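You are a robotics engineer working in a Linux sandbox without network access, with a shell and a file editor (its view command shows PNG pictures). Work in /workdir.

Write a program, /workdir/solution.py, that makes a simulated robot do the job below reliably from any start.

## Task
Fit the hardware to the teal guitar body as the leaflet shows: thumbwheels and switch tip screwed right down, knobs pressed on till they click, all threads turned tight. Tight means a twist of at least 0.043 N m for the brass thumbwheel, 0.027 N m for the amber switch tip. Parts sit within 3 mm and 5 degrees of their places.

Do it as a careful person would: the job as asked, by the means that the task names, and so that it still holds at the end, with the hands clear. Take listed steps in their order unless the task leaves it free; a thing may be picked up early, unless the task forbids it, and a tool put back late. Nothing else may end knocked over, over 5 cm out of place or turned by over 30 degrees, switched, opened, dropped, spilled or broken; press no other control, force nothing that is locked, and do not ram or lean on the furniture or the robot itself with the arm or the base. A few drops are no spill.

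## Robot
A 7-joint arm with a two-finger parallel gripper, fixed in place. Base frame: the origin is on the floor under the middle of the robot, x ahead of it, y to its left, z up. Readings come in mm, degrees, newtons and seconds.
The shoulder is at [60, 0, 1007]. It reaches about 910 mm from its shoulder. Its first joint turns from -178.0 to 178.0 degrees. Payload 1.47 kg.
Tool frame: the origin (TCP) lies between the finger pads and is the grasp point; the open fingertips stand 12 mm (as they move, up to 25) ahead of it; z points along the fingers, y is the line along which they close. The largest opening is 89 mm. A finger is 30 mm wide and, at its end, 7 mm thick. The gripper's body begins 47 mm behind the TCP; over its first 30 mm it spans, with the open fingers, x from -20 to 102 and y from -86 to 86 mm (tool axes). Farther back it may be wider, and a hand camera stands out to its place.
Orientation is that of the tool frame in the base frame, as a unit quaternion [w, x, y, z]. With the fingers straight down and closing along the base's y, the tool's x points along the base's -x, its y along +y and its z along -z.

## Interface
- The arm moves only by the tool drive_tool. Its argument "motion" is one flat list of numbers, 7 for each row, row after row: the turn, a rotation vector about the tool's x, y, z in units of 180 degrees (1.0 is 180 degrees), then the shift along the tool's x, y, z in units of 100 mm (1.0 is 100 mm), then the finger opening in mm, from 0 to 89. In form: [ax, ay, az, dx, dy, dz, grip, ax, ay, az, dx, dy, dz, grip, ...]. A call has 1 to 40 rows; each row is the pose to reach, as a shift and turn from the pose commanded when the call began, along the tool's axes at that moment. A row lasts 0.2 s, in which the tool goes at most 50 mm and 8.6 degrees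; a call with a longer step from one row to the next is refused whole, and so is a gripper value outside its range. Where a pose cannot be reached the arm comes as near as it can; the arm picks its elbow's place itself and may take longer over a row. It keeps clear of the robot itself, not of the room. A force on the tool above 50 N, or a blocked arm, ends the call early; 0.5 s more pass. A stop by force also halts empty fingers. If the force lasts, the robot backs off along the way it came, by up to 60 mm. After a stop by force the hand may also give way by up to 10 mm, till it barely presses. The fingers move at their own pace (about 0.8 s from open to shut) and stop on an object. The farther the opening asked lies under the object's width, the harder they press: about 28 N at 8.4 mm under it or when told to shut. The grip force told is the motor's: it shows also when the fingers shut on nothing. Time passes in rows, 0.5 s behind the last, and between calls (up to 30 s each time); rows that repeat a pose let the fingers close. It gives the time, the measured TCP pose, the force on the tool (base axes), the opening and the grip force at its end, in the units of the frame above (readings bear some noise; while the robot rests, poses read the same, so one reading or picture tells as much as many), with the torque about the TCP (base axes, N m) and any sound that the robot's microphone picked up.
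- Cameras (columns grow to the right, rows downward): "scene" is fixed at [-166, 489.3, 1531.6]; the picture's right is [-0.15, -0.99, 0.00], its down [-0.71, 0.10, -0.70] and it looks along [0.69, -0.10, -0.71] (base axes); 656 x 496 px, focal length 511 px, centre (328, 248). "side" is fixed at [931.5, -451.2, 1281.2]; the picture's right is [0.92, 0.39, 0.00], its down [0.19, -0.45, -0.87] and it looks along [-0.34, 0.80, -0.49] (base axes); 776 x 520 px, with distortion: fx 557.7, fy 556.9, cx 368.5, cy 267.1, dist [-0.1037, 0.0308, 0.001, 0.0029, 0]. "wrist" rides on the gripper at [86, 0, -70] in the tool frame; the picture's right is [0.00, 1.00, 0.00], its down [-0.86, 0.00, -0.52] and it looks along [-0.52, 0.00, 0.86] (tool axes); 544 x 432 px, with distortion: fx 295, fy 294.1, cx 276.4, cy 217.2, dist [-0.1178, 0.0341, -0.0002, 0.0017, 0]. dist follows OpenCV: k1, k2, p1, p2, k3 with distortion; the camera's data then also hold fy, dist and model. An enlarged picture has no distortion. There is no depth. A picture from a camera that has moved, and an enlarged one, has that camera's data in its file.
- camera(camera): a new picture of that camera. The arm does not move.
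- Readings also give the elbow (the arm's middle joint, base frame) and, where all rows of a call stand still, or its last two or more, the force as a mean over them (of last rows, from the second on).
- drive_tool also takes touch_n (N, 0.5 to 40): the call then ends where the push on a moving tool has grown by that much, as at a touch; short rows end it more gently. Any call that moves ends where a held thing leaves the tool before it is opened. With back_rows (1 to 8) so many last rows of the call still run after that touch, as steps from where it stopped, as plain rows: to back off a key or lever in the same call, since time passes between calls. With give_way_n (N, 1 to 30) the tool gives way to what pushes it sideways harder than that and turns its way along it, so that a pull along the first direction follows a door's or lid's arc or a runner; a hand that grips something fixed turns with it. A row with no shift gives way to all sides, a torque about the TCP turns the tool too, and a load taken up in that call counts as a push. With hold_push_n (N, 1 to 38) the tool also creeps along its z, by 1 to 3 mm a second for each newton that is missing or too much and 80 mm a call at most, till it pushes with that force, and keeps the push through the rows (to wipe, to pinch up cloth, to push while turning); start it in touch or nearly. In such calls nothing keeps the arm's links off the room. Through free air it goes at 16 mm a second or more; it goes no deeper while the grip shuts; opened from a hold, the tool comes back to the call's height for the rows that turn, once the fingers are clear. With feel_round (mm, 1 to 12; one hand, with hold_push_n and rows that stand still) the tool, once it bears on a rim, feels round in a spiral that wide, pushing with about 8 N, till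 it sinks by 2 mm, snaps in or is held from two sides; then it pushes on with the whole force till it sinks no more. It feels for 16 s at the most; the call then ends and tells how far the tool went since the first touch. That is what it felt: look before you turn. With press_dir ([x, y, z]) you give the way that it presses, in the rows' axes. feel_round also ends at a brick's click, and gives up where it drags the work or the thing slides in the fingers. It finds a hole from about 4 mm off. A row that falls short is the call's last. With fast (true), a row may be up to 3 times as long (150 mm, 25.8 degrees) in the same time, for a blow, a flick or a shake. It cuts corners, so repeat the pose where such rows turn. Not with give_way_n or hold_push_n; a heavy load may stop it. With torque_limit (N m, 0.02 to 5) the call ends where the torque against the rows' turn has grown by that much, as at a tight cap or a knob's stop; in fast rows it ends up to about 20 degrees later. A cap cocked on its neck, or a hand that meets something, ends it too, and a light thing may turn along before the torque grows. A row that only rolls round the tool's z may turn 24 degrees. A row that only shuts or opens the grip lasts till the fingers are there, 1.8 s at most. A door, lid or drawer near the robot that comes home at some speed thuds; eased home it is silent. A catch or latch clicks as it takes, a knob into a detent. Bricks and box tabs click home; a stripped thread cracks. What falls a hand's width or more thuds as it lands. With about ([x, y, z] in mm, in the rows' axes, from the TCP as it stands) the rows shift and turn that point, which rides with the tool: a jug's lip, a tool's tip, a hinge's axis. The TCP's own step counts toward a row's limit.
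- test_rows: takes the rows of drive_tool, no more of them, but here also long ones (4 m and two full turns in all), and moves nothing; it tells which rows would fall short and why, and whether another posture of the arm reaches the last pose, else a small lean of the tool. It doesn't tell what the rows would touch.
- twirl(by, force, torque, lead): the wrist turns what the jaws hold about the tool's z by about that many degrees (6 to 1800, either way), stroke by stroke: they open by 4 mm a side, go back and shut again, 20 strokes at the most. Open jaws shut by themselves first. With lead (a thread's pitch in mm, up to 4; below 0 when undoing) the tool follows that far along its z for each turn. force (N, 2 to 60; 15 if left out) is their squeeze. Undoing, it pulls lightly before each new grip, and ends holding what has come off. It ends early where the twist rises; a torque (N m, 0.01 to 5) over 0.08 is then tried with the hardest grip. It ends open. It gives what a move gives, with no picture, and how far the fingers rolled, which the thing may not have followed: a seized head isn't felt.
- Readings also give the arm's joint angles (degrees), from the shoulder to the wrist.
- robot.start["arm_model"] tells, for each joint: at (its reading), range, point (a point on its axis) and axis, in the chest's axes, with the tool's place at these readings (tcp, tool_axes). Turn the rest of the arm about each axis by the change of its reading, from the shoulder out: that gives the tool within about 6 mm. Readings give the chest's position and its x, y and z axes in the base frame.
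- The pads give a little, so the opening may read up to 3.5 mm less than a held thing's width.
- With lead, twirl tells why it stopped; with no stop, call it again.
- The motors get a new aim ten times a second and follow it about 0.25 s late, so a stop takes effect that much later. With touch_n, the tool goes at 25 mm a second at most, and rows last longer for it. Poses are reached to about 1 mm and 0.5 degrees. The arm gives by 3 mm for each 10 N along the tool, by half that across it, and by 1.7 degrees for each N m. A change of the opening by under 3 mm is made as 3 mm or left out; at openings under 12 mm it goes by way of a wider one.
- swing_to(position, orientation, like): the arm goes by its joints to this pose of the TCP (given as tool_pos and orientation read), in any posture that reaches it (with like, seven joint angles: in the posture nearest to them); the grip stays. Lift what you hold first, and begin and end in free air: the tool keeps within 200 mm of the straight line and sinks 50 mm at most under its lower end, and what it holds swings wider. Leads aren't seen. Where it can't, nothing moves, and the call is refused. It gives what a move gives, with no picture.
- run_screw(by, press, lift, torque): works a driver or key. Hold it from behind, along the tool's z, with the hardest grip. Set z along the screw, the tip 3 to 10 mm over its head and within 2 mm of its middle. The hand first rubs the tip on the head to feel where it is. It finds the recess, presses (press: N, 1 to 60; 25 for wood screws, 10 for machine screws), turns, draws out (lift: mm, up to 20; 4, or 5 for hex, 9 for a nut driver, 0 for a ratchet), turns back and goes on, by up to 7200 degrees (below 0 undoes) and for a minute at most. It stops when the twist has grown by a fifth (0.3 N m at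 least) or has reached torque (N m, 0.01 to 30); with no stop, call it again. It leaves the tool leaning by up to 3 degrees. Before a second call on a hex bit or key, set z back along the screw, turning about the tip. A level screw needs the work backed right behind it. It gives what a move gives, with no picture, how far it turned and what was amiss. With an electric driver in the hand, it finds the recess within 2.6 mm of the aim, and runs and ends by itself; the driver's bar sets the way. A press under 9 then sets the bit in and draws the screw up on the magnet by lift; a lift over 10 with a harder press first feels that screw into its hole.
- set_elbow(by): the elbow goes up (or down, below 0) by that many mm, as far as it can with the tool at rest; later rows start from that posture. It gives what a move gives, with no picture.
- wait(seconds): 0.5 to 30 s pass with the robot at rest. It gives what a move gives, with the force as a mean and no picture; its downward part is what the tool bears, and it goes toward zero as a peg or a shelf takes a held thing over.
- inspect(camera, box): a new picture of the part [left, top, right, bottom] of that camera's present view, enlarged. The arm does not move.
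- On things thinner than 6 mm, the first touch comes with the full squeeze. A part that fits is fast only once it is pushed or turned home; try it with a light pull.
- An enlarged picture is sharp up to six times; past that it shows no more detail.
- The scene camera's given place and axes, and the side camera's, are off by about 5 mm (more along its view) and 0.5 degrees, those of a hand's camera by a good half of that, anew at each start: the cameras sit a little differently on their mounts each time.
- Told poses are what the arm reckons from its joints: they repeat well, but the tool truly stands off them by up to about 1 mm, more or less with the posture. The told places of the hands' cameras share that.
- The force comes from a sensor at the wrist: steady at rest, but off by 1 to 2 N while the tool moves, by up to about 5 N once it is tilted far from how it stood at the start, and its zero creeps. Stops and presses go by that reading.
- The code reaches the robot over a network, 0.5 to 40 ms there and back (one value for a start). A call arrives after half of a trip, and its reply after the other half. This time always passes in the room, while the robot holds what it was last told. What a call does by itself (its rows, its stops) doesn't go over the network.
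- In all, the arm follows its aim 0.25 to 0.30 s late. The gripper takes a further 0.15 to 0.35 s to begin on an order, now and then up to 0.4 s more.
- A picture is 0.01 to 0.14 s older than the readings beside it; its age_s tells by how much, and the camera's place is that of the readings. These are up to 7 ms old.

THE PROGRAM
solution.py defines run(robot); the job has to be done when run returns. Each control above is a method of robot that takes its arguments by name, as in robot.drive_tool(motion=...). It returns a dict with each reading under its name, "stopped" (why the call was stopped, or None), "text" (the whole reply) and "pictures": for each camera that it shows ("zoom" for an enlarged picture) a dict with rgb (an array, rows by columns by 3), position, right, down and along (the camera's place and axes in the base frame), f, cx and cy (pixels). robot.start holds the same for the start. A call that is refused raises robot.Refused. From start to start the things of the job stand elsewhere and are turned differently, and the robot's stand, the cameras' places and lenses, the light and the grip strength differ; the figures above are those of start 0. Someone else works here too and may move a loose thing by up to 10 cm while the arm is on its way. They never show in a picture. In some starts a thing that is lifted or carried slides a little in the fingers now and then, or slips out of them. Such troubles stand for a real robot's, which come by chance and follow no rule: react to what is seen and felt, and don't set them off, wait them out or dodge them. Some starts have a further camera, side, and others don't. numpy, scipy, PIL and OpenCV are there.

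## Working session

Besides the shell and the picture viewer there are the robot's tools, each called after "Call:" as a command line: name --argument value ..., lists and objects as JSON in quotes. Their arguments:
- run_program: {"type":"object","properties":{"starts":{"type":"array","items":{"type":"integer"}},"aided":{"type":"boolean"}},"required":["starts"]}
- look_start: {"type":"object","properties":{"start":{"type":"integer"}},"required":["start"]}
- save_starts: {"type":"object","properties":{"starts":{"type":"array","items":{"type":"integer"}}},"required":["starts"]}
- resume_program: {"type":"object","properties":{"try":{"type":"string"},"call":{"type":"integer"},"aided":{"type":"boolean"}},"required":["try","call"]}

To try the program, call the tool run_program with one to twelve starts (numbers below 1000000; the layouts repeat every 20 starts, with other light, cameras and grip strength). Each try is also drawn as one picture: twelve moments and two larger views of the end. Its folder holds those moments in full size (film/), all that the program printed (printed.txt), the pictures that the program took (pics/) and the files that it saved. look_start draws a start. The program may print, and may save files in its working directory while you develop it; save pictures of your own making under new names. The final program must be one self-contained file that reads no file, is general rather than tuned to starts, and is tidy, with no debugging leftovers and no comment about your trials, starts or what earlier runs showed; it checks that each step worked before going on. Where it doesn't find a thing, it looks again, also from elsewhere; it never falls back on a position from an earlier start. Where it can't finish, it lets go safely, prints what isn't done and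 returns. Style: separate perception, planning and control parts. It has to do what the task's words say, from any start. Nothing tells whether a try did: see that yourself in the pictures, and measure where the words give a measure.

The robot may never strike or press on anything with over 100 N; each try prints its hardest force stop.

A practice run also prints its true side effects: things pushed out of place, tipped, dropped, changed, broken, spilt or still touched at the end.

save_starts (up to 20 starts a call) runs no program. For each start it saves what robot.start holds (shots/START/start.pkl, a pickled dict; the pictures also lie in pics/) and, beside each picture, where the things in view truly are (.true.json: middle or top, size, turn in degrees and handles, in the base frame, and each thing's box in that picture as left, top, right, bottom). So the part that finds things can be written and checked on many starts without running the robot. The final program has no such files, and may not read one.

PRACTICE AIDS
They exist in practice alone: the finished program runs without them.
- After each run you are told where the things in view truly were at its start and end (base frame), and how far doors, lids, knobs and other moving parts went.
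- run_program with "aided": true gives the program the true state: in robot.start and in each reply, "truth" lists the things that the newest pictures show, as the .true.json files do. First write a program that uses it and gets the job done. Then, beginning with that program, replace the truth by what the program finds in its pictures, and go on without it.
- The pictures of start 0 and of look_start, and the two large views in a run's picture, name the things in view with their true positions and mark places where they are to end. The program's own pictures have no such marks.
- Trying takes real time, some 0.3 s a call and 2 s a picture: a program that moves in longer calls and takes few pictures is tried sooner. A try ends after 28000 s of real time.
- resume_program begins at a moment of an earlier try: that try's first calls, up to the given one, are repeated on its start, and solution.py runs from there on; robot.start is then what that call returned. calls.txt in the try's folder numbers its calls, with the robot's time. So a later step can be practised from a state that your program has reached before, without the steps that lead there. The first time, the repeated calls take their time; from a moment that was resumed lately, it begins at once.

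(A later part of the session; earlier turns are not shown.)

```bash
cd /workdir && cat src/a_geometry.py
```

```text
"""Fits the hardware to the guitar body in the order of the leaflet.

Lengths are in mm, angles in degrees, and poses are 4 x 4 matrices in the base
frame. The file has five parts: geometry, perception, planning, control, the job.
"""
import copy
import itertools
from contextlib import suppress
from dataclasses import dataclass, replace
from functools import cached_property, lru_cache

import cv2
import numpy as np
from scipy.ndimage import gaussian_filter1d
from scipy.spatial import ConvexHull
from scipy.spatial.transform import Rotation


# =============================================================================
# Geometry: poses, and the shapes of the guitar, its hardware and the hand
# =============================================================================

def shift(x=0.0, y=0.0, z=0.0):
    pose = np.eye(4)
    pose[:3, 3] = x, y, z
    return pose


def turn(x=0.0, y=0.0, z=0.0):
    """The pose that turns by this rotation vector."""
    pose = np.eye(4)
    pose[:3, :3] = Rotation.from_rotvec([x, y, z], degrees=True).as_matrix()
    return pose


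def step_pose(step):
    """The pose for six numbers: a shift, then a rotation vector."""
    return shift(*step[:3]) @ turn(*step[3:])


def pose_step(pose):
    return np.r_[pose[:3, 3], Rotation.from_matrix(pose[:3, :3]).as_rotvec(degrees=True)]


def inverse(pose):
    back = np.eye(4)
    back[:3, :3] = pose[:3, :3].T
    back[:3, 3] = -pose[:3, :3].T @ pose[:3, 3]
    return back


def raised(pose, height):
    return shift(z=height) @ pose


def apply(pose, points):
    return np.asarray(points, float) @ pose[:3, :3].T + pose[:3, 3]


def turn_between(start, end):
    """The angle by which one pose is turned against the other."""
    return float(np.linalg.norm(pose_step(inverse(start) @ end)[3:]))


def unit(vectors):
    return vectors / (np.linalg.norm(vectors, axis=-1, keepdims=True) + 1e-12)


def wrap(angle, period=360.0):
    return (angle + period / 2) % period - period / 2


def heading(vector):
    return float(np.degrees(np.arctan2(vector[1], vector[0])))


def tilt(pose):
    """The angle between the pose's z axis and straight up."""
    return float(np.degrees(np.arccos(np.clip(pose[2, 2], -1, 1))))


def upright(pose, level=None):
    """The pose without its tilt, and at this level."""
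    return shift(*pose[:2, 3], pose[2, 3] if level is None else level) @ turn(z=heading(pose[:3, 0]))


def box_corners(*ranges):
    return np.array(list(itertools.product(*ranges)), float)


def surface_points(ranges, spacing):
    axes = [np.linspace(a, b, int(abs(b - a) / spacing) + 2) for a, b in ranges]
    points = box_corners(*axes)
    return points[np.any([np.isin(points[:, k], ranges[k]) for k in range(3)], axis=0)]


def circle_points(radius, z, centre=(0, 0), count=48):
    angle = np.linspace(0, 2 * np.pi, count, endpoint=False)
    return np.c_[centre[0] + radius * np.cos(angle), centre[1] + radius * np.sin(angle),
                 np.full(count, float(z))]


def rectangle_points(half_x, half_y, z, centre=(0, 0)):
    signs = np.array([(-1, -1), (1, -1), (1, 1), (-1, 1)])
    return np.c_[signs * (half_x, half_y) + centre, np.full(4, float(z))]


def turned_points(profile, centre=(0, 0)):
    """Points of the solid that a profile of (radius, z) pairs sweeps about z."""
    return np.vstack([circle_points(radius, z, centre, 40) for radius, z in profile])


def resample(corners, spacing, least=12):
    """Evenly spaced points of a closed polygon, with its direction at each."""
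    sides = np.roll(corners, -1, axis=0) - corners
    lengths = np.linalg.norm(sides, axis=1)
    ends = np.cumsum(lengths)
    count = max(least, int(ends[-1] / spacing))
    along = (np.arange(count) + 0.5) * ends[-1] / count
    side = np.searchsorted(ends, along)
    directions = unit(sides[side])
    return corners[side] + directions * (along - ends[side] + lengths[side])[:, None], directions


class Solid:
    """The convex hull of some points."""

    def __init__(self, points):
        hull = ConvexHull(points)
        self.points = hull.points[hull.vertices]
        self.planes = np.unique(np.round(hull.equations, 5), axis=0)
        self.centre = (self.points.min(0) + self.points.max(0)) / 2
        self.radius = np.linalg.norm(self.points - self.centre, axis=1).max()

    def contains(self, points):
        return (points @ self.planes[:, :3].T + self.planes[:, 3]).max(1) < 0.1

    def silhouette(self, eye, spacing):
        along = unit(self.centre - eye)
        across = unit(np.cross(along, np.eye(3)[np.argmin(abs(along))]))
        rays = self.points - eye
        flat = np.c_[rays @ across, rays @ np.cross(along, across)] / (rays @ along)[:, None]
        order = cv2.convexHull((flat * 1000).astype(np.float32), returnPoints=False)
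        return resample(self.points[order.ravel()], spacing)

    def hides(self, points, eye, margin):
        """Which points the solid, grown by the margin, hides from the eye."""
        rays = eye - points
        miss = np.linalg.norm(np.cross(self.centre - points, unit(rays)), axis=1)
        hidden = miss < self.radius + 2 * abs(margin)
        if hidden.any():
            height = points[hidden] @ self.planes[:, :3].T + self.planes[:, 3] - margin
            slope = rays[hidden] @ self.planes[:, :3].T
            cross = -height / np.where(abs(slope) < 1e-9, 1e-9, slope)
            enter = np.where(slope <= -1e-9, cross, 0).max(1).clip(0)
            hidden[hidden] = enter < np.where(slope > -1e-9, cross, 1).min(1).clip(None, 1)
        return hidden


class Shape:
    """A rigid thing as it shows in pictures: creases, and solids with silhouettes."""

    def __init__(self, creases=(), rounded=(), solids=(), spacing=1.5):
        samples = [resample(np.asarray(crease, float), spacing) for crease in creases]
        self.points = np.vstack([s[0] for s in samples] + [np.zeros((0, 3))])
        self.directions = np.vstack([s[1] for s in samples] + [np.zeros((0, 3))])
        self.rounded = [Solid(points) for points in rounded]
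        self.solids = self.rounded + [Solid(points) for points in solids]
        self.spacing = spacing
        points = np.vstack([self.points] + [solid.points for solid in self.solids])
        self.low, self.high = points.min(0), points.max(0)
        self.middle = (self.low + self.high) / 2

    def hides(self, points, eye, margin):
        hidden = np.zeros(len(points), bool)
        for solid in self.solids:
            hidden |= solid.hides(points, eye, margin)
        return hidden

    def bounds(self, margin=0.0):
        """The corners of the box round the shape."""
        return box_corners(*zip(self.low - margin, self.high + margin))

    @cached_property
    def shell(self):
        """Points all over the box round the shape."""
        return surface_points(list(zip(self.low, self.high)), 3)

    def underside(self, lay):
        """Points spread over the face on which the shape stands, in this pose on the level 0."""
        halves = apply(lay, self.bounds()).max(0)[:2] - 0.1
        points = box_corners(*[np.linspace(-half, half, int(half) + 1) for half in halves], (2,))
        inside = [solid.contains(apply(inverse(lay), points)) for solid in self.solids]
        return points[np.any(inside, axis=0)] * (1, 1, 0)

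    @cached_property
    def core(self):
        """Points well inside the solids."""
        return np.vstack([(s.centre + share * (s.points - s.centre))[::1 + len(s.points) // 16]
                          for s in self.solids if s.radius > 8 for share in (0.2, 0.4, 0.55, 0.7)])

    def contour(self, eye):
        """The edge points seen from the eye, and the edges' directions there."""
        outlines = [solid.silhouette(eye, self.spacing) for solid in self.rounded]
        points = np.vstack([self.points] + [o[0] for o in outlines])
        directions = np.vstack([self.directions] + [o[1] for o in outlines])
        seen = ~self.hides(points, eye, -0.15)
        return points[seen], directions[seen]


class Assembly:
    """Shapes that are fixed to one another, each with its pose."""

    def __init__(self, members):
        self.members = members

    def contour(self, eye):
        contours = []
        for member in self.members:
            shape, pose = member
            points, directions = shape.contour(apply(inverse(pose), eye))
            points, directions = apply(pose, points), directions @ pose[:3, :3].T
            seen = ~hidden_by([other for other in self.members if other is not member], points, eye)
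            contours.append((points[seen], directions[seen]))
        return tuple(map(np.vstack, zip(*contours)))


def hidden_by(blockers, points, eye):
    """Which points lie behind any of the shapes, each given with its pose."""
    hidden = np.zeros(len(points), bool)
    for shape, pose in blockers:
        back = inverse(pose)
        hidden[~hidden] = shape.hides(apply(back, points[~hidden]), apply(back, eye), 0.7)
    return hidden


def box_creases(half_x, half_y, height):
    return [rectangle_points(half_x, half_y, z) for z in (0, height)]


def bar_shape(half_x, half_y, height, holes, hole_radius, studs=()):
    creases = box_creases(half_x, half_y, height)
    creases += [circle_points(hole_radius, height, (0, y)) for y in holes]
    block = box_corners((-half_x, half_x), (-half_y, half_y), (0, height))
    return Shape(creases, rounded=studs, solids=[block])


def pickup_shape():
    ball = 2 * unit(box_corners(*[np.linspace(-1, 1, 6)] * 3))
    cover = (box_corners((-17, 17), (-33, 33), (2, 24))[:, None] + ball).reshape(-1, 3)
    poles = [circle_points(2.4, 26.3, (x, y)) for x in (-9, 9) for y in range(-25, 26, 10)]
    return Shape(poles, rounded=[cover])


def ring_shape():
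    walls = [box_corners((s * 19.75, s * 23.5), (-46, 46), (0, 7.4)) for s in (-1, 1)]
    walls += [box_corners((-23.5, 23.5), (s * 35.75, s * 46), (0, 7.4)) for s in (-1, 1)]
    return Shape(box_creases(23.4, 45.9, 7.4) + box_creases(19.75, 35.75, 7.4), solids=walls)


# The guitar's frame lies on its top, in the middle of the bridge pickup's cavity,
# with x toward the neck.
USUAL_TABLE = 740.0
BODY_HEIGHT = 42.0
BOARD_HEIGHT = 8.0
CAVITIES = ((0, 0), (85, 0))
NECK_POCKET = rectangle_points(30, 27, -16, (155, 0))
BRIDGE_POSTS = ((-52, 37), (-52, -37))
TAIL_STUDS = ((-102, 41), (-102, -41))
POT_SHAFTS = ((-80, -105), (-130, -105))
SWITCH_POST = (-30, -105)
FLANK = [(-200, 0), (-199, 30), (-195, 62), (-188, 89), (-174, 115), (-151, 140), (-120, 158),
         (-90, 162), (-60, 159), (-30, 150), (2, 136), (34, 115), (47, 111), (61, 111),
         (76, 113), (138, 134), (155, 136)]
HORNS = [(184, 133), (214, 122), (227, 105), (221, 94), (188, 80), (166, 58), (166, 46),
         (184, 29), (184, -29), (164, -52), (170, -78), (186, -94), (190, -104), (186, -119),
         (170, -133)]
OUTLINE = np.array([(x, y, 0) for x, y in FLANK + HORNS] + [(x, -y, 0) for x, y in FLANK[:0:-1]],
                   float)


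def guitar_shape():
    creases, rounded, solids = [], [], []
    for centre in CAVITIES:
        creases += [rectangle_points(19.85, 35.85, -1.2, centre), rectangle_points(17.7, 33.7, -12, centre)]
        rims = [rectangle_points(19.85 + out, 35.85 + out, z, centre)
                for out, z in ((0, -16), (0, -1.2), (1.2, 0), (9, 0))]
        solids += [np.vstack([rim[[k - 1, k]] for rim in rims]) for k in range(4)]
    for centre in BRIDGE_POSTS:
        creases.append(circle_points(5, 4, centre))
        rounded.append(turned_points([(2, 4), (2, 23), (0.6, 24)], centre))
    for centre in TAIL_STUDS:
        creases += [circle_points(r, z, centre) for r, z in ((7, 3), (3.45, 19.4), (2, 21))]
        solids.append(turned_points([(3.45, 3), (3.45, 19.4), (2, 21)], centre))
    for centre in POT_SHAFTS:
        creases += [circle_points(r, z, centre) for r, z in ((4.5, 2.8), (3, 15.9), (2, 17))]
        solids.append(turned_points([(3, 3), (3, 15.9), (2, 17)], centre))
    creases += [circle_points(r, z, SWITCH_POST) for r, z in ((4.5, 2.8), (3, 8), (1, 18))]
    rounded.append(turned_points([(2, 8), (2, 16.7), (1, 18)], SWITCH_POST))
    solids.append(turned_points([(3, 3), (3, 8)], SWITCH_POST))
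    return Shape(creases, rounded, solids)


LEAFLET_ZONE = box_corners((-170, 280), (215, 400), (0, 240))
LEAFLET_FOOT = box_corners((-170, 280), (190, 400), (-BODY_HEIGHT,))
TABLE_ZONE = rectangle_points(800, 400, -BODY_HEIGHT, (0, 185))
GUITAR = guitar_shape()
GUITAR_TOP = Shape([OUTLINE] + [rectangle_points(20.4, 36.4, 0, c) for c in CAVITIES], spacing=5.0)
BOARD = Shape([rectangle_points(80, 120, BOARD_HEIGHT)], spacing=5.0)


@dataclass(frozen=True)
class Hold:
    """Two parallel faces by which the fingers can take a part."""
    width: float            # from one face to the other
    length: float
    heights: tuple          # from where to where the faces reach over the part's underside
    lengthwise: bool = False    # the fingers close along the part's y, not along its x
    offset: float = 0.0     # from the part's middle, along the line of closing
    cost: float = 0.0

    @property
    def levels(self):
        return np.arange(self.heights[0] + 0.25, self.heights[1], 0.5)


LAY_TURNS = turn(), turn(x=180), turn(y=90), turn(y=-90), turn(x=90), turn(x=-90)
UPRIGHT, UPSIDE_DOWN, SIDES, ENDS = 0, 1, (2, 3), (4, 5)


@dataclass(frozen=True, eq=False)
class Kind:
    """A kind of part. Its frame lies in the middle of its underside, with y along its length."""
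    name: str
    colour: str
    shape: Shape
    holds: tuple
    entry: float            # how high over the guitar's top it meets its posts or its rim,
    rest: float             # how high it comes to rest when it is put on,
    home: float             # and how high it ends
    round: bool = False
    rack: tuple = ()        # the peg or the rails on which it may be laid out
    twist: float = 0.0      # the twist in N m at which its thread is tight
    clicks: bool = False
    reversible: bool = False    # it is the same either way up
    chamfer: float = 0.0    # where its faces differ only by a chamfer round the hole's lower end: its radius

    @property
    def spins(self):
        """The turns about its z axis that leave the part as it is."""
        return [turn(z=angle) for angle in range(0, 360, 15 if self.round else 180)]

    @property
    def rack_height(self):
        return -self.rack[0][:, 2].min()

    @property
    def rolls(self):
        return self.round and self.shape.high[2] > self.shape.high[0]

    @property
    def tumbles(self):
        """Whether it is a block that can rest on any of its six faces."""
        return bool(not self.round and self.shape.high[2] > 10)

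    @cached_property
    def lays(self):
        """Its poses on the level 0: upright, upside down, on either side and on either end."""
        poses = [pose @ shift(*-self.shape.middle) for pose in LAY_TURNS]
        return [raised(pose, -apply(pose, self.shape.bounds())[:, 2].min()) for pose in poses]

    @property
    def least_score(self):
        """How much of its outline has to show; less where its colour gives it away."""
        return 0.4 if self.colour == 'black' else 0.52

    def is_lying(self, pose):
        return self.round and abs(tilt(pose) - 90) < 45

    def lay(self, pose):
        """The number of the lay that is nearest to the pose."""
        if self.tumbles:
            return int(np.argmax([pose[2, :3] @ lay[2, :3] for lay in self.lays]))
        return ENDS[0] if self.is_lying(pose) else UPSIDE_DOWN if tilt(pose) > 90 else UPRIGHT

    def rolled(self, pose, angle):
        """The pose after the part has been turned on the spot about its y axis."""
        return pose @ shift(*self.shape.middle) @ turn(y=angle) @ shift(*-self.shape.middle)


def pickup_kind(name, colour):
    holds = Hold(38, 66, (2, 24)), Hold(70, 34, (2, 24), lengthwise=True, cost=0.6)
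    return Kind(name, colour, pickup_shape(), holds, entry=0, rest=-12, home=-12)


BLACK_PICKUP = pickup_kind('black pickup', 'black')
GOLD_PICKUP = pickup_kind('gold pickup', 'gold')
RING = Kind('pickup ring', 'grey', ring_shape(),
            (Hold(47, 92, (0, 7.4)), Hold(10.2, 24, (0, 7.4), True, offset=40.85, cost=2.0)),
            entry=14.5, rest=0, home=0)
SADDLES = box_corners((0,), 10.4 * (np.arange(6) - 2.5), (12.45,))
BRIDGE = Kind('bridge', 'grey',
              bar_shape(6.9, 43.9, 10.7, (-37, 37), 2.8,
                        SADDLES[:, None] + box_corners((-2, 2), (-3.8, 3.8), (-1.75, 1.75))),
              (Hold(14, 88, (0, 10.7)),), entry=24, rest=9, home=9)
TAILPIECE = Kind('tailpiece', 'grey', bar_shape(8.9, 50.9, 12.9, (-41, 41), 4.3),
                 (Hold(18, 102, (0, 12.9)),), entry=21, rest=3, home=3, reversible=True)
PLATE = Kind('control plate', 'grey', bar_shape(16, 70, 3, (-50, 0, 50), 5.25),
             (Hold(32, 140, (0, 3)),), entry=18, rest=0, home=0,
             rack=tuple(box_corners((-23, 23), (y - 4, y + 4), (-8, 0)) for y in (-27, 27)))
WHEEL = Kind('thumbwheel', 'gold',
             Shape([circle_points(radius, z) for radius in (10, 2.2) for z in (0, 5)],
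                   [turned_points([(10, 0), (10, 5)])], spacing=1.0),
             (Hold(20, 2, (0, 5)),), entry=24, rest=7, home=4, round=True, twist=0.043, chamfer=2.6,
             rack=(turned_points([(4, -7), (2, 5)]),))
TIP = Kind('switch tip', 'amber',
           Shape([circle_points(2.9, 0)],
                 [turned_points([(6.2, 0), (6.2, 14.9), (4.8, 17), (3.1, 18.4), (0.1, 19)])], spacing=0.7),
           (Hold(12.4, 2, (0, 14)),), entry=18, rest=10.5, home=8, round=True, twist=0.027)
KNOB = Kind('knob', 'black',
            Shape([circle_points(9.45, 15.7)],
                  [turned_points([(9.8, 0), (9.85, 7.5), (9.45, 15.7), (7.6, 17), (5, 18), (0.1, 19.1)])],
                  spacing=1.0),
            (Hold(19.8, 2, (0, 14)),), entry=17, rest=5.5, home=3.5, round=True, clicks=True)
UNFASTENED = RING, BLACK_PICKUP, GOLD_PICKUP, BRIDGE, TAILPIECE
KINDS = PLATE, *UNFASTENED, WHEEL, KNOB, TIP


@dataclass(frozen=True)
class Step:
    """A step of the leaflet: a part, and its place in the guitar's frame."""
    kind: Kind
    place: tuple
    yaw: float = 0.0
    around: 'Step' = None   # the part that this one goes round

    def seat(self, height):
        return shift(*self.place, height) @ turn(z=self.yaw)


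PICKUP_STEPS = Step(BLACK_PICKUP, CAVITIES[0]), Step(GOLD_PICKUP, CAVITIES[1])
STEPS = [*(Step(WHEEL, post) for post in BRIDGE_POSTS), *PICKUP_STEPS,
         *(Step(RING, step.place, around=step) for step in PICKUP_STEPS),
         Step(BRIDGE, (BRIDGE_POSTS[0][0], 0)), Step(TAILPIECE, (TAIL_STUDS[0][0], 0)),
         Step(PLATE, POT_SHAFTS[0], 90), Step(TIP, SWITCH_POST),
         *(Step(KNOB, shaft) for shaft in POT_SHAFTS)]


def fingertip_reach(opening):
    """How far the fingertips stand ahead of the TCP; they swing on 55 mm links."""
    return float(np.sqrt(55 ** 2 - (opening / 2 - 9) ** 2) - 30)


HAND_BODY = [((-38, 38), (-52, 52), (-300, -47)), ((60, 104), (-22, 22), (-100, -55))]


def finger_blocks(opening):
    """The fingers as boxes in the tool frame: pads, backs and links."""
    tip, half = fingertip_reach(opening), opening / 2
    return [block for s in (-1, 1) for block in (
        ((-15, 15), (s * half, s * (half + 7)), (tip - 42, tip)),
        ((-8, 8), (s * half, s * (half + 13)), (tip - 42, tip - 7)),
        ((-15, 15), (s * half, s * (half + 42)), (-90, tip - 40)))]


@lru_cache(maxsize=None)
def fingers_shape(opening):
    return Shape(solids=[box_corners(*block) for block in finger_blocks(opening)])


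@lru_cache(maxsize=None)
def hand_points(opening):
    """Points all over the hand, closest together at the fingertips."""
    blocks = zip(finger_blocks(opening) + HAND_BODY, (4, 4, 12) * 2 + (20, 12))
    return np.vstack([surface_points(block, spacing) for block, spacing in blocks])


def fingertip_soles(opening):
    """The end faces of the two fingers, a little proud."""
    end, half = fingertip_reach(opening) - 0.5, opening / 2
    return [box_corners((-15, 15), (s * (half + 1), s * (half + 7)), (end,)) for s in (-1, 1)]


def fingertips_shape(opening):
    """The ends of the fingers' plates and pads; they serve to calibrate the hand's camera."""
    def slab(half_x, ys, end):
        arc = [(half_x - 3 + 3 * np.cos(a), end - 3 + 3 * np.sin(a))
               for a in np.radians([0, 30, 60, 90])]
        return [(s * x, y, z) for x, z in arc + [(half_x, end - 17)] for y in ys for s in (-1, 1)]

    tip, half = fingertip_reach(opening), opening / 2
    finger = np.array(slab(15.2, (half + 2.1, half + 7.05), tip)
                      + slab(14.35, (half, half + 2.1), tip - 1.1))
    return Shape(rounded=[finger, finger * (1, -1, 1)], spacing=0.5)


class Relief:
    """How high things stand on the table, on a millimetre grid."""
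    CORNER, SIZE = np.array([-500, -1000]), (2000, 1700)

    def __init__(self, table):
        self.heights = np.full(self.SIZE, table, np.float32)
        self.grown = {0: self.heights}

    def paint(self, outline, height):
        cv2.fillPoly(self.heights, [np.int32(np.round(outline[:, :2] - self.CORNER))], float(height))

    def add(self, solids):
        """Stands convex things on it, each given by its points."""
        for points in sorted(solids, key=lambda points: points[:, 2].max()):
            self.paint(cv2.convexHull(np.float32(points[:, :2]))[:, 0], points[:, 2].max())

    def under(self, points, margin=0):
        """The greatest height within the margin of each point."""
        if margin not in self.grown:
            disc = cv2.getStructuringElement(cv2.MORPH_ELLIPSE, (2 * margin + 1,) * 2)
            self.grown[margin] = cv2.dilate(self.heights, disc)
        columns, rows = np.int32(np.round(points[:, :2] - self.CORNER)).T
        return self.grown[margin][rows.clip(0, self.SIZE[0] - 1), columns.clip(0, self.SIZE[1] - 1)]

    def clearance(self, points, margin):
        return float((points[:, 2] - self.under(points, margin)).min())
```

```bash
cd /workdir && cat src/c_planning.py
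```

```text
# =============================================================================
# Planning
# =============================================================================

def tool_pose(position, yaw, pitch=0.0):
    """Fingers down, the camera's side toward yaw, and the fingers leaning that way by pitch."""
    return shift(*position) @ turn(z=yaw) @ turn(x=180) @ turn(y=pitch)


def aimed_pose(mount, point, distance, yaw, pitch):
    """The tool's pose at which a camera on this mount has the point in the middle of its picture."""
    pose = tool_pose((0, 0, 0), yaw, pitch)
    return shift(*point - apply(pose @ mount, (0, 0, distance))) @ pose


def camera_side(pose):
    return heading(pose[:3, 1]) + 90


def between(start, end, share):
    """The pose on the straight way from start to end."""
    pose = start @ turn(*share * pose_step(inverse(start) @ end)[3:])
    pose[:3, 3] = start[:3, 3] + share * (end - start)[:3, 3]
    return pose


def straight_rows(start, end, stride=40.0):
    length = np.linalg.norm((end - start)[:3, 3])
    count = int(max(length / stride, turn_between(start, end) / 8)) + 1
    return [between(start, end, (k + 1) / count) for k in range(count)]


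def thinned(poses, stride=38.0):
    """Rows along a finely sampled way, after its first pose."""
    rows = [poses[0]]
    for pose, following in zip(poses[1:], poses[2:]):
        if np.linalg.norm((following - rows[-1])[:3, 3]) > stride or turn_between(rows[-1], following) > 8:
            rows.append(pose)
    return rows[1:] + poses[-1:]


class Kinematics:
    """The arm's joints, from the model that the robot tells."""

    def __init__(self, start):
        model = start['arm_model']
        chest = shift(*start['chest position'])
        chest[:3, :3] = np.array(start['chest axes']).T
        self.zero = np.array(model['at'])
        self.low, self.high = np.array(model['range']).T
        self.points = apply(chest, model['point'])
        self.axes = unit(np.array(model['axis']) @ chest[:3, :3].T)
        self.tool = chest @ shift(*model['tcp'])
        self.tool[:3, :3] = Rotation.from_matrix(
            chest[:3, :3] @ np.array(model['tool_axes']).T).as_matrix()
        self.shoulder = self.points[0]
        self.postures = {}

    def forward(self, joints):
        """The tool's pose, and a point and the direction of each joint's axis."""
        turns = Rotation.from_rotvec(self.axes * (joints - self.zero)[:, None], degrees=True)
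        pose, points, axes = np.eye(4), [], []
        for point, axis, matrix in zip(self.points, self.axes, turns.as_matrix()):
            points.append(apply(pose, point))
            axes.append(pose[:3, :3] @ axis)
            link = shift(*(point - matrix @ point))
            link[:3, :3] = matrix
            pose = pose @ link
        return pose @ self.tool, np.array(points), np.array(axes)

    def bearing(self, position):
        return heading(np.asarray(position) - self.shoulder)

    def roll(self, pose):
        """About the last joint's angle: zero where the camera is on the hand's outer side."""
        return wrap(self.bearing(pose[:3, 3]) - camera_side(pose))

    def drawn_in(self, pose, radius=450.0):
        """The pose, moved toward the robot till it is within the radius."""
        out = (pose[:3, 3] - self.shoulder) * (1, 1, 0)
        return shift(*unit(out) * min(0, radius - np.linalg.norm(out))) @ pose

    def arc(self, start, end, stride=40.0):
        """Rows that lead round the robot, and never roll the wrist toward its stop."""
        polar, leans = [], []
        for pose in (start, end):
            x, y, z = pose[:3, 3]
            radius = np.hypot(x - self.shoulder[0], y - self.shoulder[1])
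            polar.append(np.array([radius, self.bearing(pose[:3, 3]), z, self.roll(pose)]))
            leans.append(inverse(tool_pose(pose[:3, 3], camera_side(pose))) @ pose)
        change = polar[1] - polar[0]
        length = np.linalg.norm(change[:3] * (1, np.radians(max(polar[0][0], polar[1][0])), 1))
        angle = abs(change[1] - change[3]) + np.linalg.norm(pose_step(inverse(leans[0]) @ leans[1]))
        count, poses = int(max(length, 5 * angle) / stride) + 1, []
        for share in np.arange(1, count + 1) / count:
            radius, bearing, z, roll = polar[0] + share * change
            position = apply(shift(*self.shoulder[:2], z) @ turn(z=bearing), (radius, 0, 0))
            poses.append(tool_pose(position, bearing - roll) @ between(*leans, share))
        return poses

    def solve(self, target):
        """Joint angles, elbow up and well inside their ranges, or None."""
        joints = np.array([self.bearing(target[:3, 3]), 20, 0, 80, 0, 70, self.roll(target)])
        low, high = self.low + 8, self.high - 8
        low[3] = 32
        for _ in range(40):
            pose, points, axes = self.forward(joints)
            error = np.r_[(target - pose)[:3, 3] / 300,
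                          Rotation.from_matrix(target[:3, :3] @ pose[:3, :3].T).as_rotvec()]
            if np.linalg.norm(error) < 1e-3:
                return joints
            slopes = np.vstack([np.cross(axes, pose[:3, 3] - points).T / 300, axes.T])
            step = np.degrees(slopes.T @ np.linalg.solve(slopes @ slopes.T + 1e-3 * np.eye(6), error))
            joints = np.clip(joints + step * min(1, 20 / abs(step).max()), low, high)
        return None

    def strain(self, pose):
        """A cost that grows as the wrist nears its stops or straightens; infinite out of reach."""
        key = tuple(np.round(np.r_[pose[:3, 3] / 12, pose[:3, 1:3].ravel() * 12]))
        if key not in self.postures:
            self.postures[key] = self.solve(pose) if abs(self.roll(pose)) < 140 else None
        joints = self.postures[key]
        if joints is None or abs(joints[4]) > 90 or abs(joints[6]) > 152:
            return np.inf
        return 0.4 * (joints[6] / 140) ** 2 + 0.4 * (joints[4] / 75) ** 2 + np.clip((22 - joints[5]) / 12, 0, 3)

    def elbow_sag(self, joints):
        """How far the elbow stands beside the upright plane through the shoulder and the wrist."""
        _, (_, shoulder, _, elbow, _, wrist, _), _ = self.forward(joints)
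        return abs((elbow - shoulder) @ unit(np.cross(wrist - shoulder, (0, 0, 1))))


@dataclass
class Grasp:
    tool: np.ndarray    # the tool's pose in the part's frame
    width: float
    cost: float = 0.0


def pad_contact(tool, width, face):
    """The points of a face that the pad covers."""
    x, _, z = apply(inverse(tool), face).T
    end = fingertip_reach(width) - 1.1
    return face[(abs(x) < 14) & (z < end) & (z > end - 28)]


def leaning_hand(pitch, width):
    """The hand closing along x at this pitch, and the corners of its fingertips."""
    tool = tool_pose((0, 0, 0), 90, pitch)
    return tool, apply(tool, box_corners((-15, 15), (0,), (fingertip_reach(width),)))


def standing_tools(kind, hold):
    """The hand at a standing part: leaning, deep or shallow, off the middle; each with its cost."""
    strip = box_corners((0,), np.arange(-60, 61, 2), hold.levels)
    floors = np.arange(-3, hold.heights[1] - 1, 0.5 if hold.heights[1] < 8 else 1.5)
    slides = np.arange(-12, 13, 3) if kind.round else np.arange(-2, 3) * hold.length / 8
    for pitch, floor in itertools.product((0, 15, -15, 30, -30, 42, -42, 55, -55), floors):
        tool, corners = leaning_hand(pitch, hold.width)
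        tool = raised(tool, floor - corners[:, 2].min())
        covered = pad_contact(tool, hold.width, strip)
        for slide in slides if len(covered) else ():
            yield shift(y=slide - covered[:, 1].mean()) @ tool, abs(slide) / 25 + abs(pitch) / 60


def lying_tools(kind, hold):
    """The hand at a round part on its side: a corner of the fingertips reaches toward the floor."""
    radius = hold.width / 2
    gaps = [gap for gap in (0.6, 1.5, 3, 5.5) if gap < radius - 3]
    for side, pitch, gap, height in itertools.product(
            (1, -1), (30, 36, 42, 48, 55, 62, 70, 90), gaps, np.arange(2, 15, 1.5)):
        tool, corners = leaning_hand(side * pitch, hold.width)
        _, y, z = corners.mean(0) if pitch == 90 else corners[(side * corners[:, 1]).argmax()]
        cost = abs(height - np.mean(hold.heights)) / 25 + (gap > 3)
        yield shift(0, side * (radius - gap) - y, height - z) @ tool, cost


def endwise_grasps(kind):
    """Grasps on the two ends of a round part on its side."""
    radius, _, length = kind.shape.high
    for depth, slide in itertools.product((radius - 1, 2.5), (0, -5, 5, -10, 10)):
        tool = shift(slide, depth - fingertip_reach(length), length / 2) @ turn(x=-90)
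        yield Grasp(tool, length, 2.5 + abs(slide) / 25 + 1 / depth)


@lru_cache(maxsize=None)
def grasps(kind, lay):
    """The ways to close the fingers on a part in this lay, best first; more contact makes a better grasp."""
    lying, holds, lays = kind.round and lay in ENDS, kind.holds, [lay]
    if lay in SIDES:
        holds, lays = [Hold(kind.shape.high[2], holds[0].length, (0, holds[0].width))], SIDES
    if lay in ENDS:
        lays = [UPRIGHT] + [UPSIDE_DOWN] * bool(kind.chamfer)
    found = list(endwise_grasps(kind)) if lying and kind.rolls else []
    for hold, floor in itertools.product(holds, lays):
        frame = inverse(kind.lays[floor]) @ turn(z=90 * hold.lengthwise) @ shift(x=hold.offset)
        face = box_corners((0,), np.arange(1 - hold.length / 2, hold.length / 2), hold.levels)
        for tool, cost in (lying_tools if lying else standing_tools)(kind, hold):
            contact = pad_contact(tool, hold.width, face)
            length, height = np.ptp(contact, axis=0)[1:] + 0.5 if len(contact) else (0, 0)
            if height > 0.4 and (kind.round or length > 5):
                cost += hold.cost + 4 / min(height, 12) + (0 if kind.round else 6 / length)
                found.append(Grasp(frame @ tool, hold.width, cost))
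    return sorted(found, key=lambda grasp: grasp.cost)


def points_down(tool):
    """Whether the fingers point down, and close about level, well enough to work at the table."""
    return abs(tool[2, 1]) <= 0.6 and tool[2, 2] < -0.05


def way_up(tool):
    """The steepest direction in which the hand can move with its pads in their planes."""
    return unit(np.array([0, 0, 1]) - tool[:3, 1] * tool[2, 1])


def levelled(thing):
    """The part's pose if it did not lean sideways."""
    across, along = unit(thing.pose[:3, 0] * (1, 1, 0)), thing.pose[:3, 1]
    up = unit(np.cross(across, along))
    pose = shift(*thing.middle)
    pose[:3, :3] = np.c_[across, np.cross(up, across), up]
    return pose @ shift(*-thing.kind.shape.middle)


@dataclass
class Stance:
    """The hand round a part."""
    part: np.ndarray
    tool: np.ndarray
    opening: float
    clearance: float    # of the fingertips, over what lies under them
    cost: float


@dataclass
class Transfer:
    grasp: Grasp
    take: Stance
    put: Stance
    staged: bool = False    # the part is only laid down, to be taken again another way

    @property
    def cost(self):
        return self.grasp.cost + self.take.cost + self.put.cost


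def staged(transfer):
    return transfer and replace(transfer, staged=True)


class Planner:
    """Finds poses of the hand that are in reach and clear of the relief."""
    COST_LIMIT = 12.0
    SLACK = 1.5     # a part may be let go this far over where it comes to rest
    STAGES = (-135, 95), (-60, 105), (110, -90), (120, 90)     # free spots on the guitar's top,
    RIM_STAGES = (-162, 0), (-156, 55), (-156, -55)            # and some that a level hand can get at

    def __init__(self, kinematics, relief):
        self.kinematics, self.relief = kinematics, relief

    def stance(self, part, grasp):
        """The hand at the part with as much room as there is; reach is not checked."""
        tool = part @ grasp.tool
        slope = abs(tool[2, 1])
        if not points_down(tool):
            return None
        closed = self.relief.clearance(apply(tool, hand_points(round(grasp.width))), 1)
        if closed < 0.2:
            return None
        way = [shift(*way_up(tool) * height) @ tool for height in ((0, 12, 24) if slope > 0.1 else (0,))]
        stances = []
        for spare, margin, cost in ((12, 3, 0.0), (8, 2, 0.3), (5, 1, 0.8)):
            opening = min(89, round(grasp.width + spare))
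            room = min(closed, *(self.relief.clearance(apply(pose, hand_points(opening)), margin)
                                 for pose in way))
            if room >= 0.2:
                cost += 3 * max(0, -0.2 - tool[2, 0])     # the camera would see things edge-on
                cost += 7 * (tool[2, 2] > -0.4)    # a nearly level hand is the last resort
                cost += 3 * slope + 0.5 * max(0, 1.5 - room) + 0.08 * max(0, 4.5 - room)
                stances.append(Stance(part, tool, opening, room, cost))
        return min(stances, key=lambda stance: stance.cost, default=None)

    def best_stance(self, parts, grasp, limit=np.inf):
        """The cheapest stance under the limit, for a part in any of these poses."""
        best = None
        for part in sorted(parts, key=lambda part: abs(self.kinematics.roll(part @ grasp.tool))):
            stance = self.stance(part, grasp)
            if stance and stance.cost < limit:
                stance.cost += self.kinematics.strain(raised(stance.tool, 60))
                if stance.cost < limit:
                    best, limit = stance, stance.cost
        return best

    def goals(self, kind, pose):
        return [raised(pose, self.SLACK) @ spin for spin in kind.spins]

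    def putting(self, held, goal, near=None):
        """The stance for a part as it sits in the hand, turned as it is at near if that can be."""
        grasp = Grasp(inverse(held.pose), held.width)
        goals = self.goals(held.kind, goal)
        choices = [goals] if near is None else [[min(goals, key=lambda pose: turn_between(pose, near))], goals]
        stances = (self.best_stance([raised(pose, extra) for pose in poses], grasp)
                   for poses in choices for extra in (0, 1.5, 3))
        return next(filter(None, stances), None)

    def transfer(self, kind, start, goals, limit=COST_LIMIT):
        """The best way to take a part at the start and to put it at one of the goals, or None."""
        starts = [start @ spin for spin in kind.spins]
        best = None
        for grasp in grasps(kind, kind.lay(start)):
            if grasp.cost >= limit:
                break
            fitting = [goal for goal in goals if points_down(goal @ grasp.tool)]
            take = fitting and self.best_stance(starts, grasp, limit - grasp.cost)
            put = take and self.best_stance(fitting, grasp, limit - grasp.cost - take.cost)
            if put:
                best = Transfer(grasp, take, put)
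                limit = best.cost - 0.1
        return best

    def is_free(self, points, margin):
        """Whether the points lie over a level patch with nothing on it."""
        return np.ptp(self.relief.under(points, margin)) == 0

    def stages(self, kind, start, guitar):
        """Poses on the guitar's top in which a part could be laid down on its way."""
        for spot in self.STAGES:
            place = guitar @ shift(*spot)
            poses = [place, place @ turn(z=90)]
            if kind.is_lying(start):
                yaw = self.kinematics.bearing(place[:3, 3]) - 90
                poses = [shift(*place[:3, 3]) @ turn(z=yaw + off) @ shift(z=kind.shape.high[0]) @ turn(x=90)
                         for off in (-62, 62, -40, 40, 0)]
            for pose in poses:
                if self.is_free(apply(pose, kind.shape.shell), 6):
                    yield pose

    def turning_over(self, thing, guitar):
        """The next transfer for a wheel that is not right side up, or None.

        It is let go leaning so that it falls the right way. One that is upside down is first stood on edge,
        and before that laid where there is room, if need be.
        """
        kind = thing.kind

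        def goals(spots, lean, height):
            places = [guitar @ shift(*spot, height) for spot in spots]
            return [place @ turn(z=yaw) @ turn(x=lean) @ shift(*-kind.shape.middle) @ turn(z=spin)
                    for place in places if self.is_free(apply(place, circle_points(15, 0)), 12)
                    for yaw in range(0, 360, 20) for spin in (0, 180)]

        choices = (goals(self.STAGES, 45, 11), goals(self.STAGES, 45, 17),
                   goals(self.STAGES + self.RIM_STAGES, 96, 11.5), goals(self.STAGES, 180, 4))
        return next(filter(None, (self.transfer(kind, thing.pose, choice) for choice in choices)), None)

    def laying(self, kind, start, lay, guitar, limit=COST_LIMIT):
        """The transfer of a block into this lay on the guitar's top; onto its end only if it can go on from there."""
        poses = [guitar @ shift(*spot) @ turn(z=yaw) @ kind.lays[lay]
                 for spot in self.STAGES for yaw in range(-90, 91, 30)]
        goals = [goal for pose in poses if self.is_free(apply(pose, kind.shape.shell), 6)
                 and (lay not in ENDS or self.laying(kind, pose, UPRIGHT, guitar, 5))
                 for goal in self.goals(kind, pose)]
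        return self.transfer(kind, start, goals, limit)

    def righting(self, thing, guitar):
        """The next transfer for a block that is not right side up, or None.

        It is stood on end, and then laid down the right way. First it is laid where there is room, if need be.
        """
        kind, lay = thing.kind, thing.kind.lay(thing.pose)
        if lay in ENDS:
            return self.laying(kind, thing.pose, UPRIGHT, guitar)
        limit = 5 if thing.middle[2] < guitar[2, 3] else self.COST_LIMIT
        return self.laying(kind, thing.pose, ENDS[0], guitar, limit) or self.laying(kind, thing.pose, lay, guitar)

    def route(self, thing, seat, guitar):
        """The transfer to the seat or, if that is awkward, to a stage on the way; None if there is neither."""
        kind = thing.kind
        if kind.chamfer and tilt(thing.pose) > 45:
            return staged(self.turning_over(thing, guitar))
        if kind.tumbles and kind.lay(thing.pose) != UPRIGHT:
            return staged(self.righting(thing, guitar))
        seats = self.goals(kind, seat)
        direct = self.transfer(kind, thing.pose, seats)
        limit = direct.cost - 1 if direct else np.inf
        if limit < 2.5:
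            return direct
        onward = ((self.transfer(kind, stage, seats), stage) for stage in self.stages(kind, thing.pose, guitar))
        stages = itertools.islice((pair for pair in onward if pair[0]), 5)
        for second, stage in sorted(stages, key=lambda pair: pair[0].cost):
            for start in (thing.pose, levelled(thing)):
                first = self.transfer(kind, start, self.goals(kind, stage))
                if first and first.cost + second.cost < limit:
                    return staged(first)
        return direct

    def shove(self, guitar, point):
        """The shut hand 6 mm off the guitar's flank near the point, and the way to the flank; or None."""
        rim, along = resample(apply(guitar, OUTLINE), 10)
        distances = np.linalg.norm((rim - point)[:, :2], axis=1)
        for k, side in itertools.product(np.argsort(distances), (0, 180)):
            inward = np.cross(along[k], (0, 0, 1))
            tool = tool_pose(rim[k] - 21 * inward + (0, 0, fingertip_reach(0) - 11), heading(inward) + side)
            if distances[k] < 60 and self.relief.clearance(apply(tool, hand_points(0)), 3) > 2 and (
                    self.kinematics.strain(tool) < 2):
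                return tool, inward
        return None

    def viewpoint(self, mount, point, distance, yaw=None, slant=0):
        """A pose of the tool from which its camera has the point in the middle, or None.

        The camera's side is toward yaw if that can be. Each slant gives another direction of view.
        """
        bearing = self.kinematics.bearing(point)
        yaws = [bearing + turned for turned in np.roll((0, 35, -35), -slant)]
        pitches = np.roll((31, 20, 40, 10, 50, 0), -slant)
        choices = [] if yaw is None or abs(wrap(yaw - bearing)) > 70 else [(yaw, 24), (yaw, 31)]
        for limit in (1.0, 4.0):
            for yaw, pitch in choices + list(itertools.product(yaws, pitches)):
                pose = aimed_pose(mount, point, distance, yaw, pitch)
                lift = max(0, 15 - self.relief.clearance(apply(pose, hand_points(89)), 8))
                if lift < 60 and self.kinematics.strain(raised(pose, lift)) < limit:
                    return raised(pose, lift)
        return None

    def leg(self, start, end, points):
        """Rows round the robot that rise as far as these points of the tool's frame need to clear things."""
        poses = [start] + self.kinematics.arc(start, end, 10)
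        levels = np.array([pose[2, 3] for pose in poses])
        needed = levels + [10 - self.relief.clearance(apply(pose, points), 6) for pose in poses]
        apart = 10 * abs(np.arange(len(poses))[:, None] - np.arange(len(poses)))
        ramps = (needed - np.maximum(0, apart - 20)).max(1)
        heights = np.minimum(np.maximum.accumulate(ramps), np.maximum.accumulate(ramps[::-1])[::-1])
        poses = [raised(pose, max(0, rise)) for pose, rise in zip(poses, heights - levels)]
        return straight_rows(start, poses[0], 25) + thinned(poses) + straight_rows(poses[-1], end, 25)

    def way(self, start, end, points):
        """Rows from start to end. What is tall or far out is passed on the robot's side."""
        def trouble(rows):
            climb = max(row[2, 3] for row in rows) - max(start[2, 3], end[2, 3])
            return max(0, climb - 100) + 20 * sum(self.kinematics.strain(row) == np.inf for row in rows[1:-1])

        direct = self.leg(start, end, points)
        if not trouble(direct):
            return direct
        stops = [start, *map(self.kinematics.drawn_in, (start, end)), end]
        for k in (1, 2):
            stops[k] = raised(stops[k], max(0, 10 - self.relief.clearance(apply(stops[k], points), 6)))
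        return min(direct, [row for a, b in zip(stops, stops[1:]) for row in self.leg(a, b, points)],
                   key=trouble)
```

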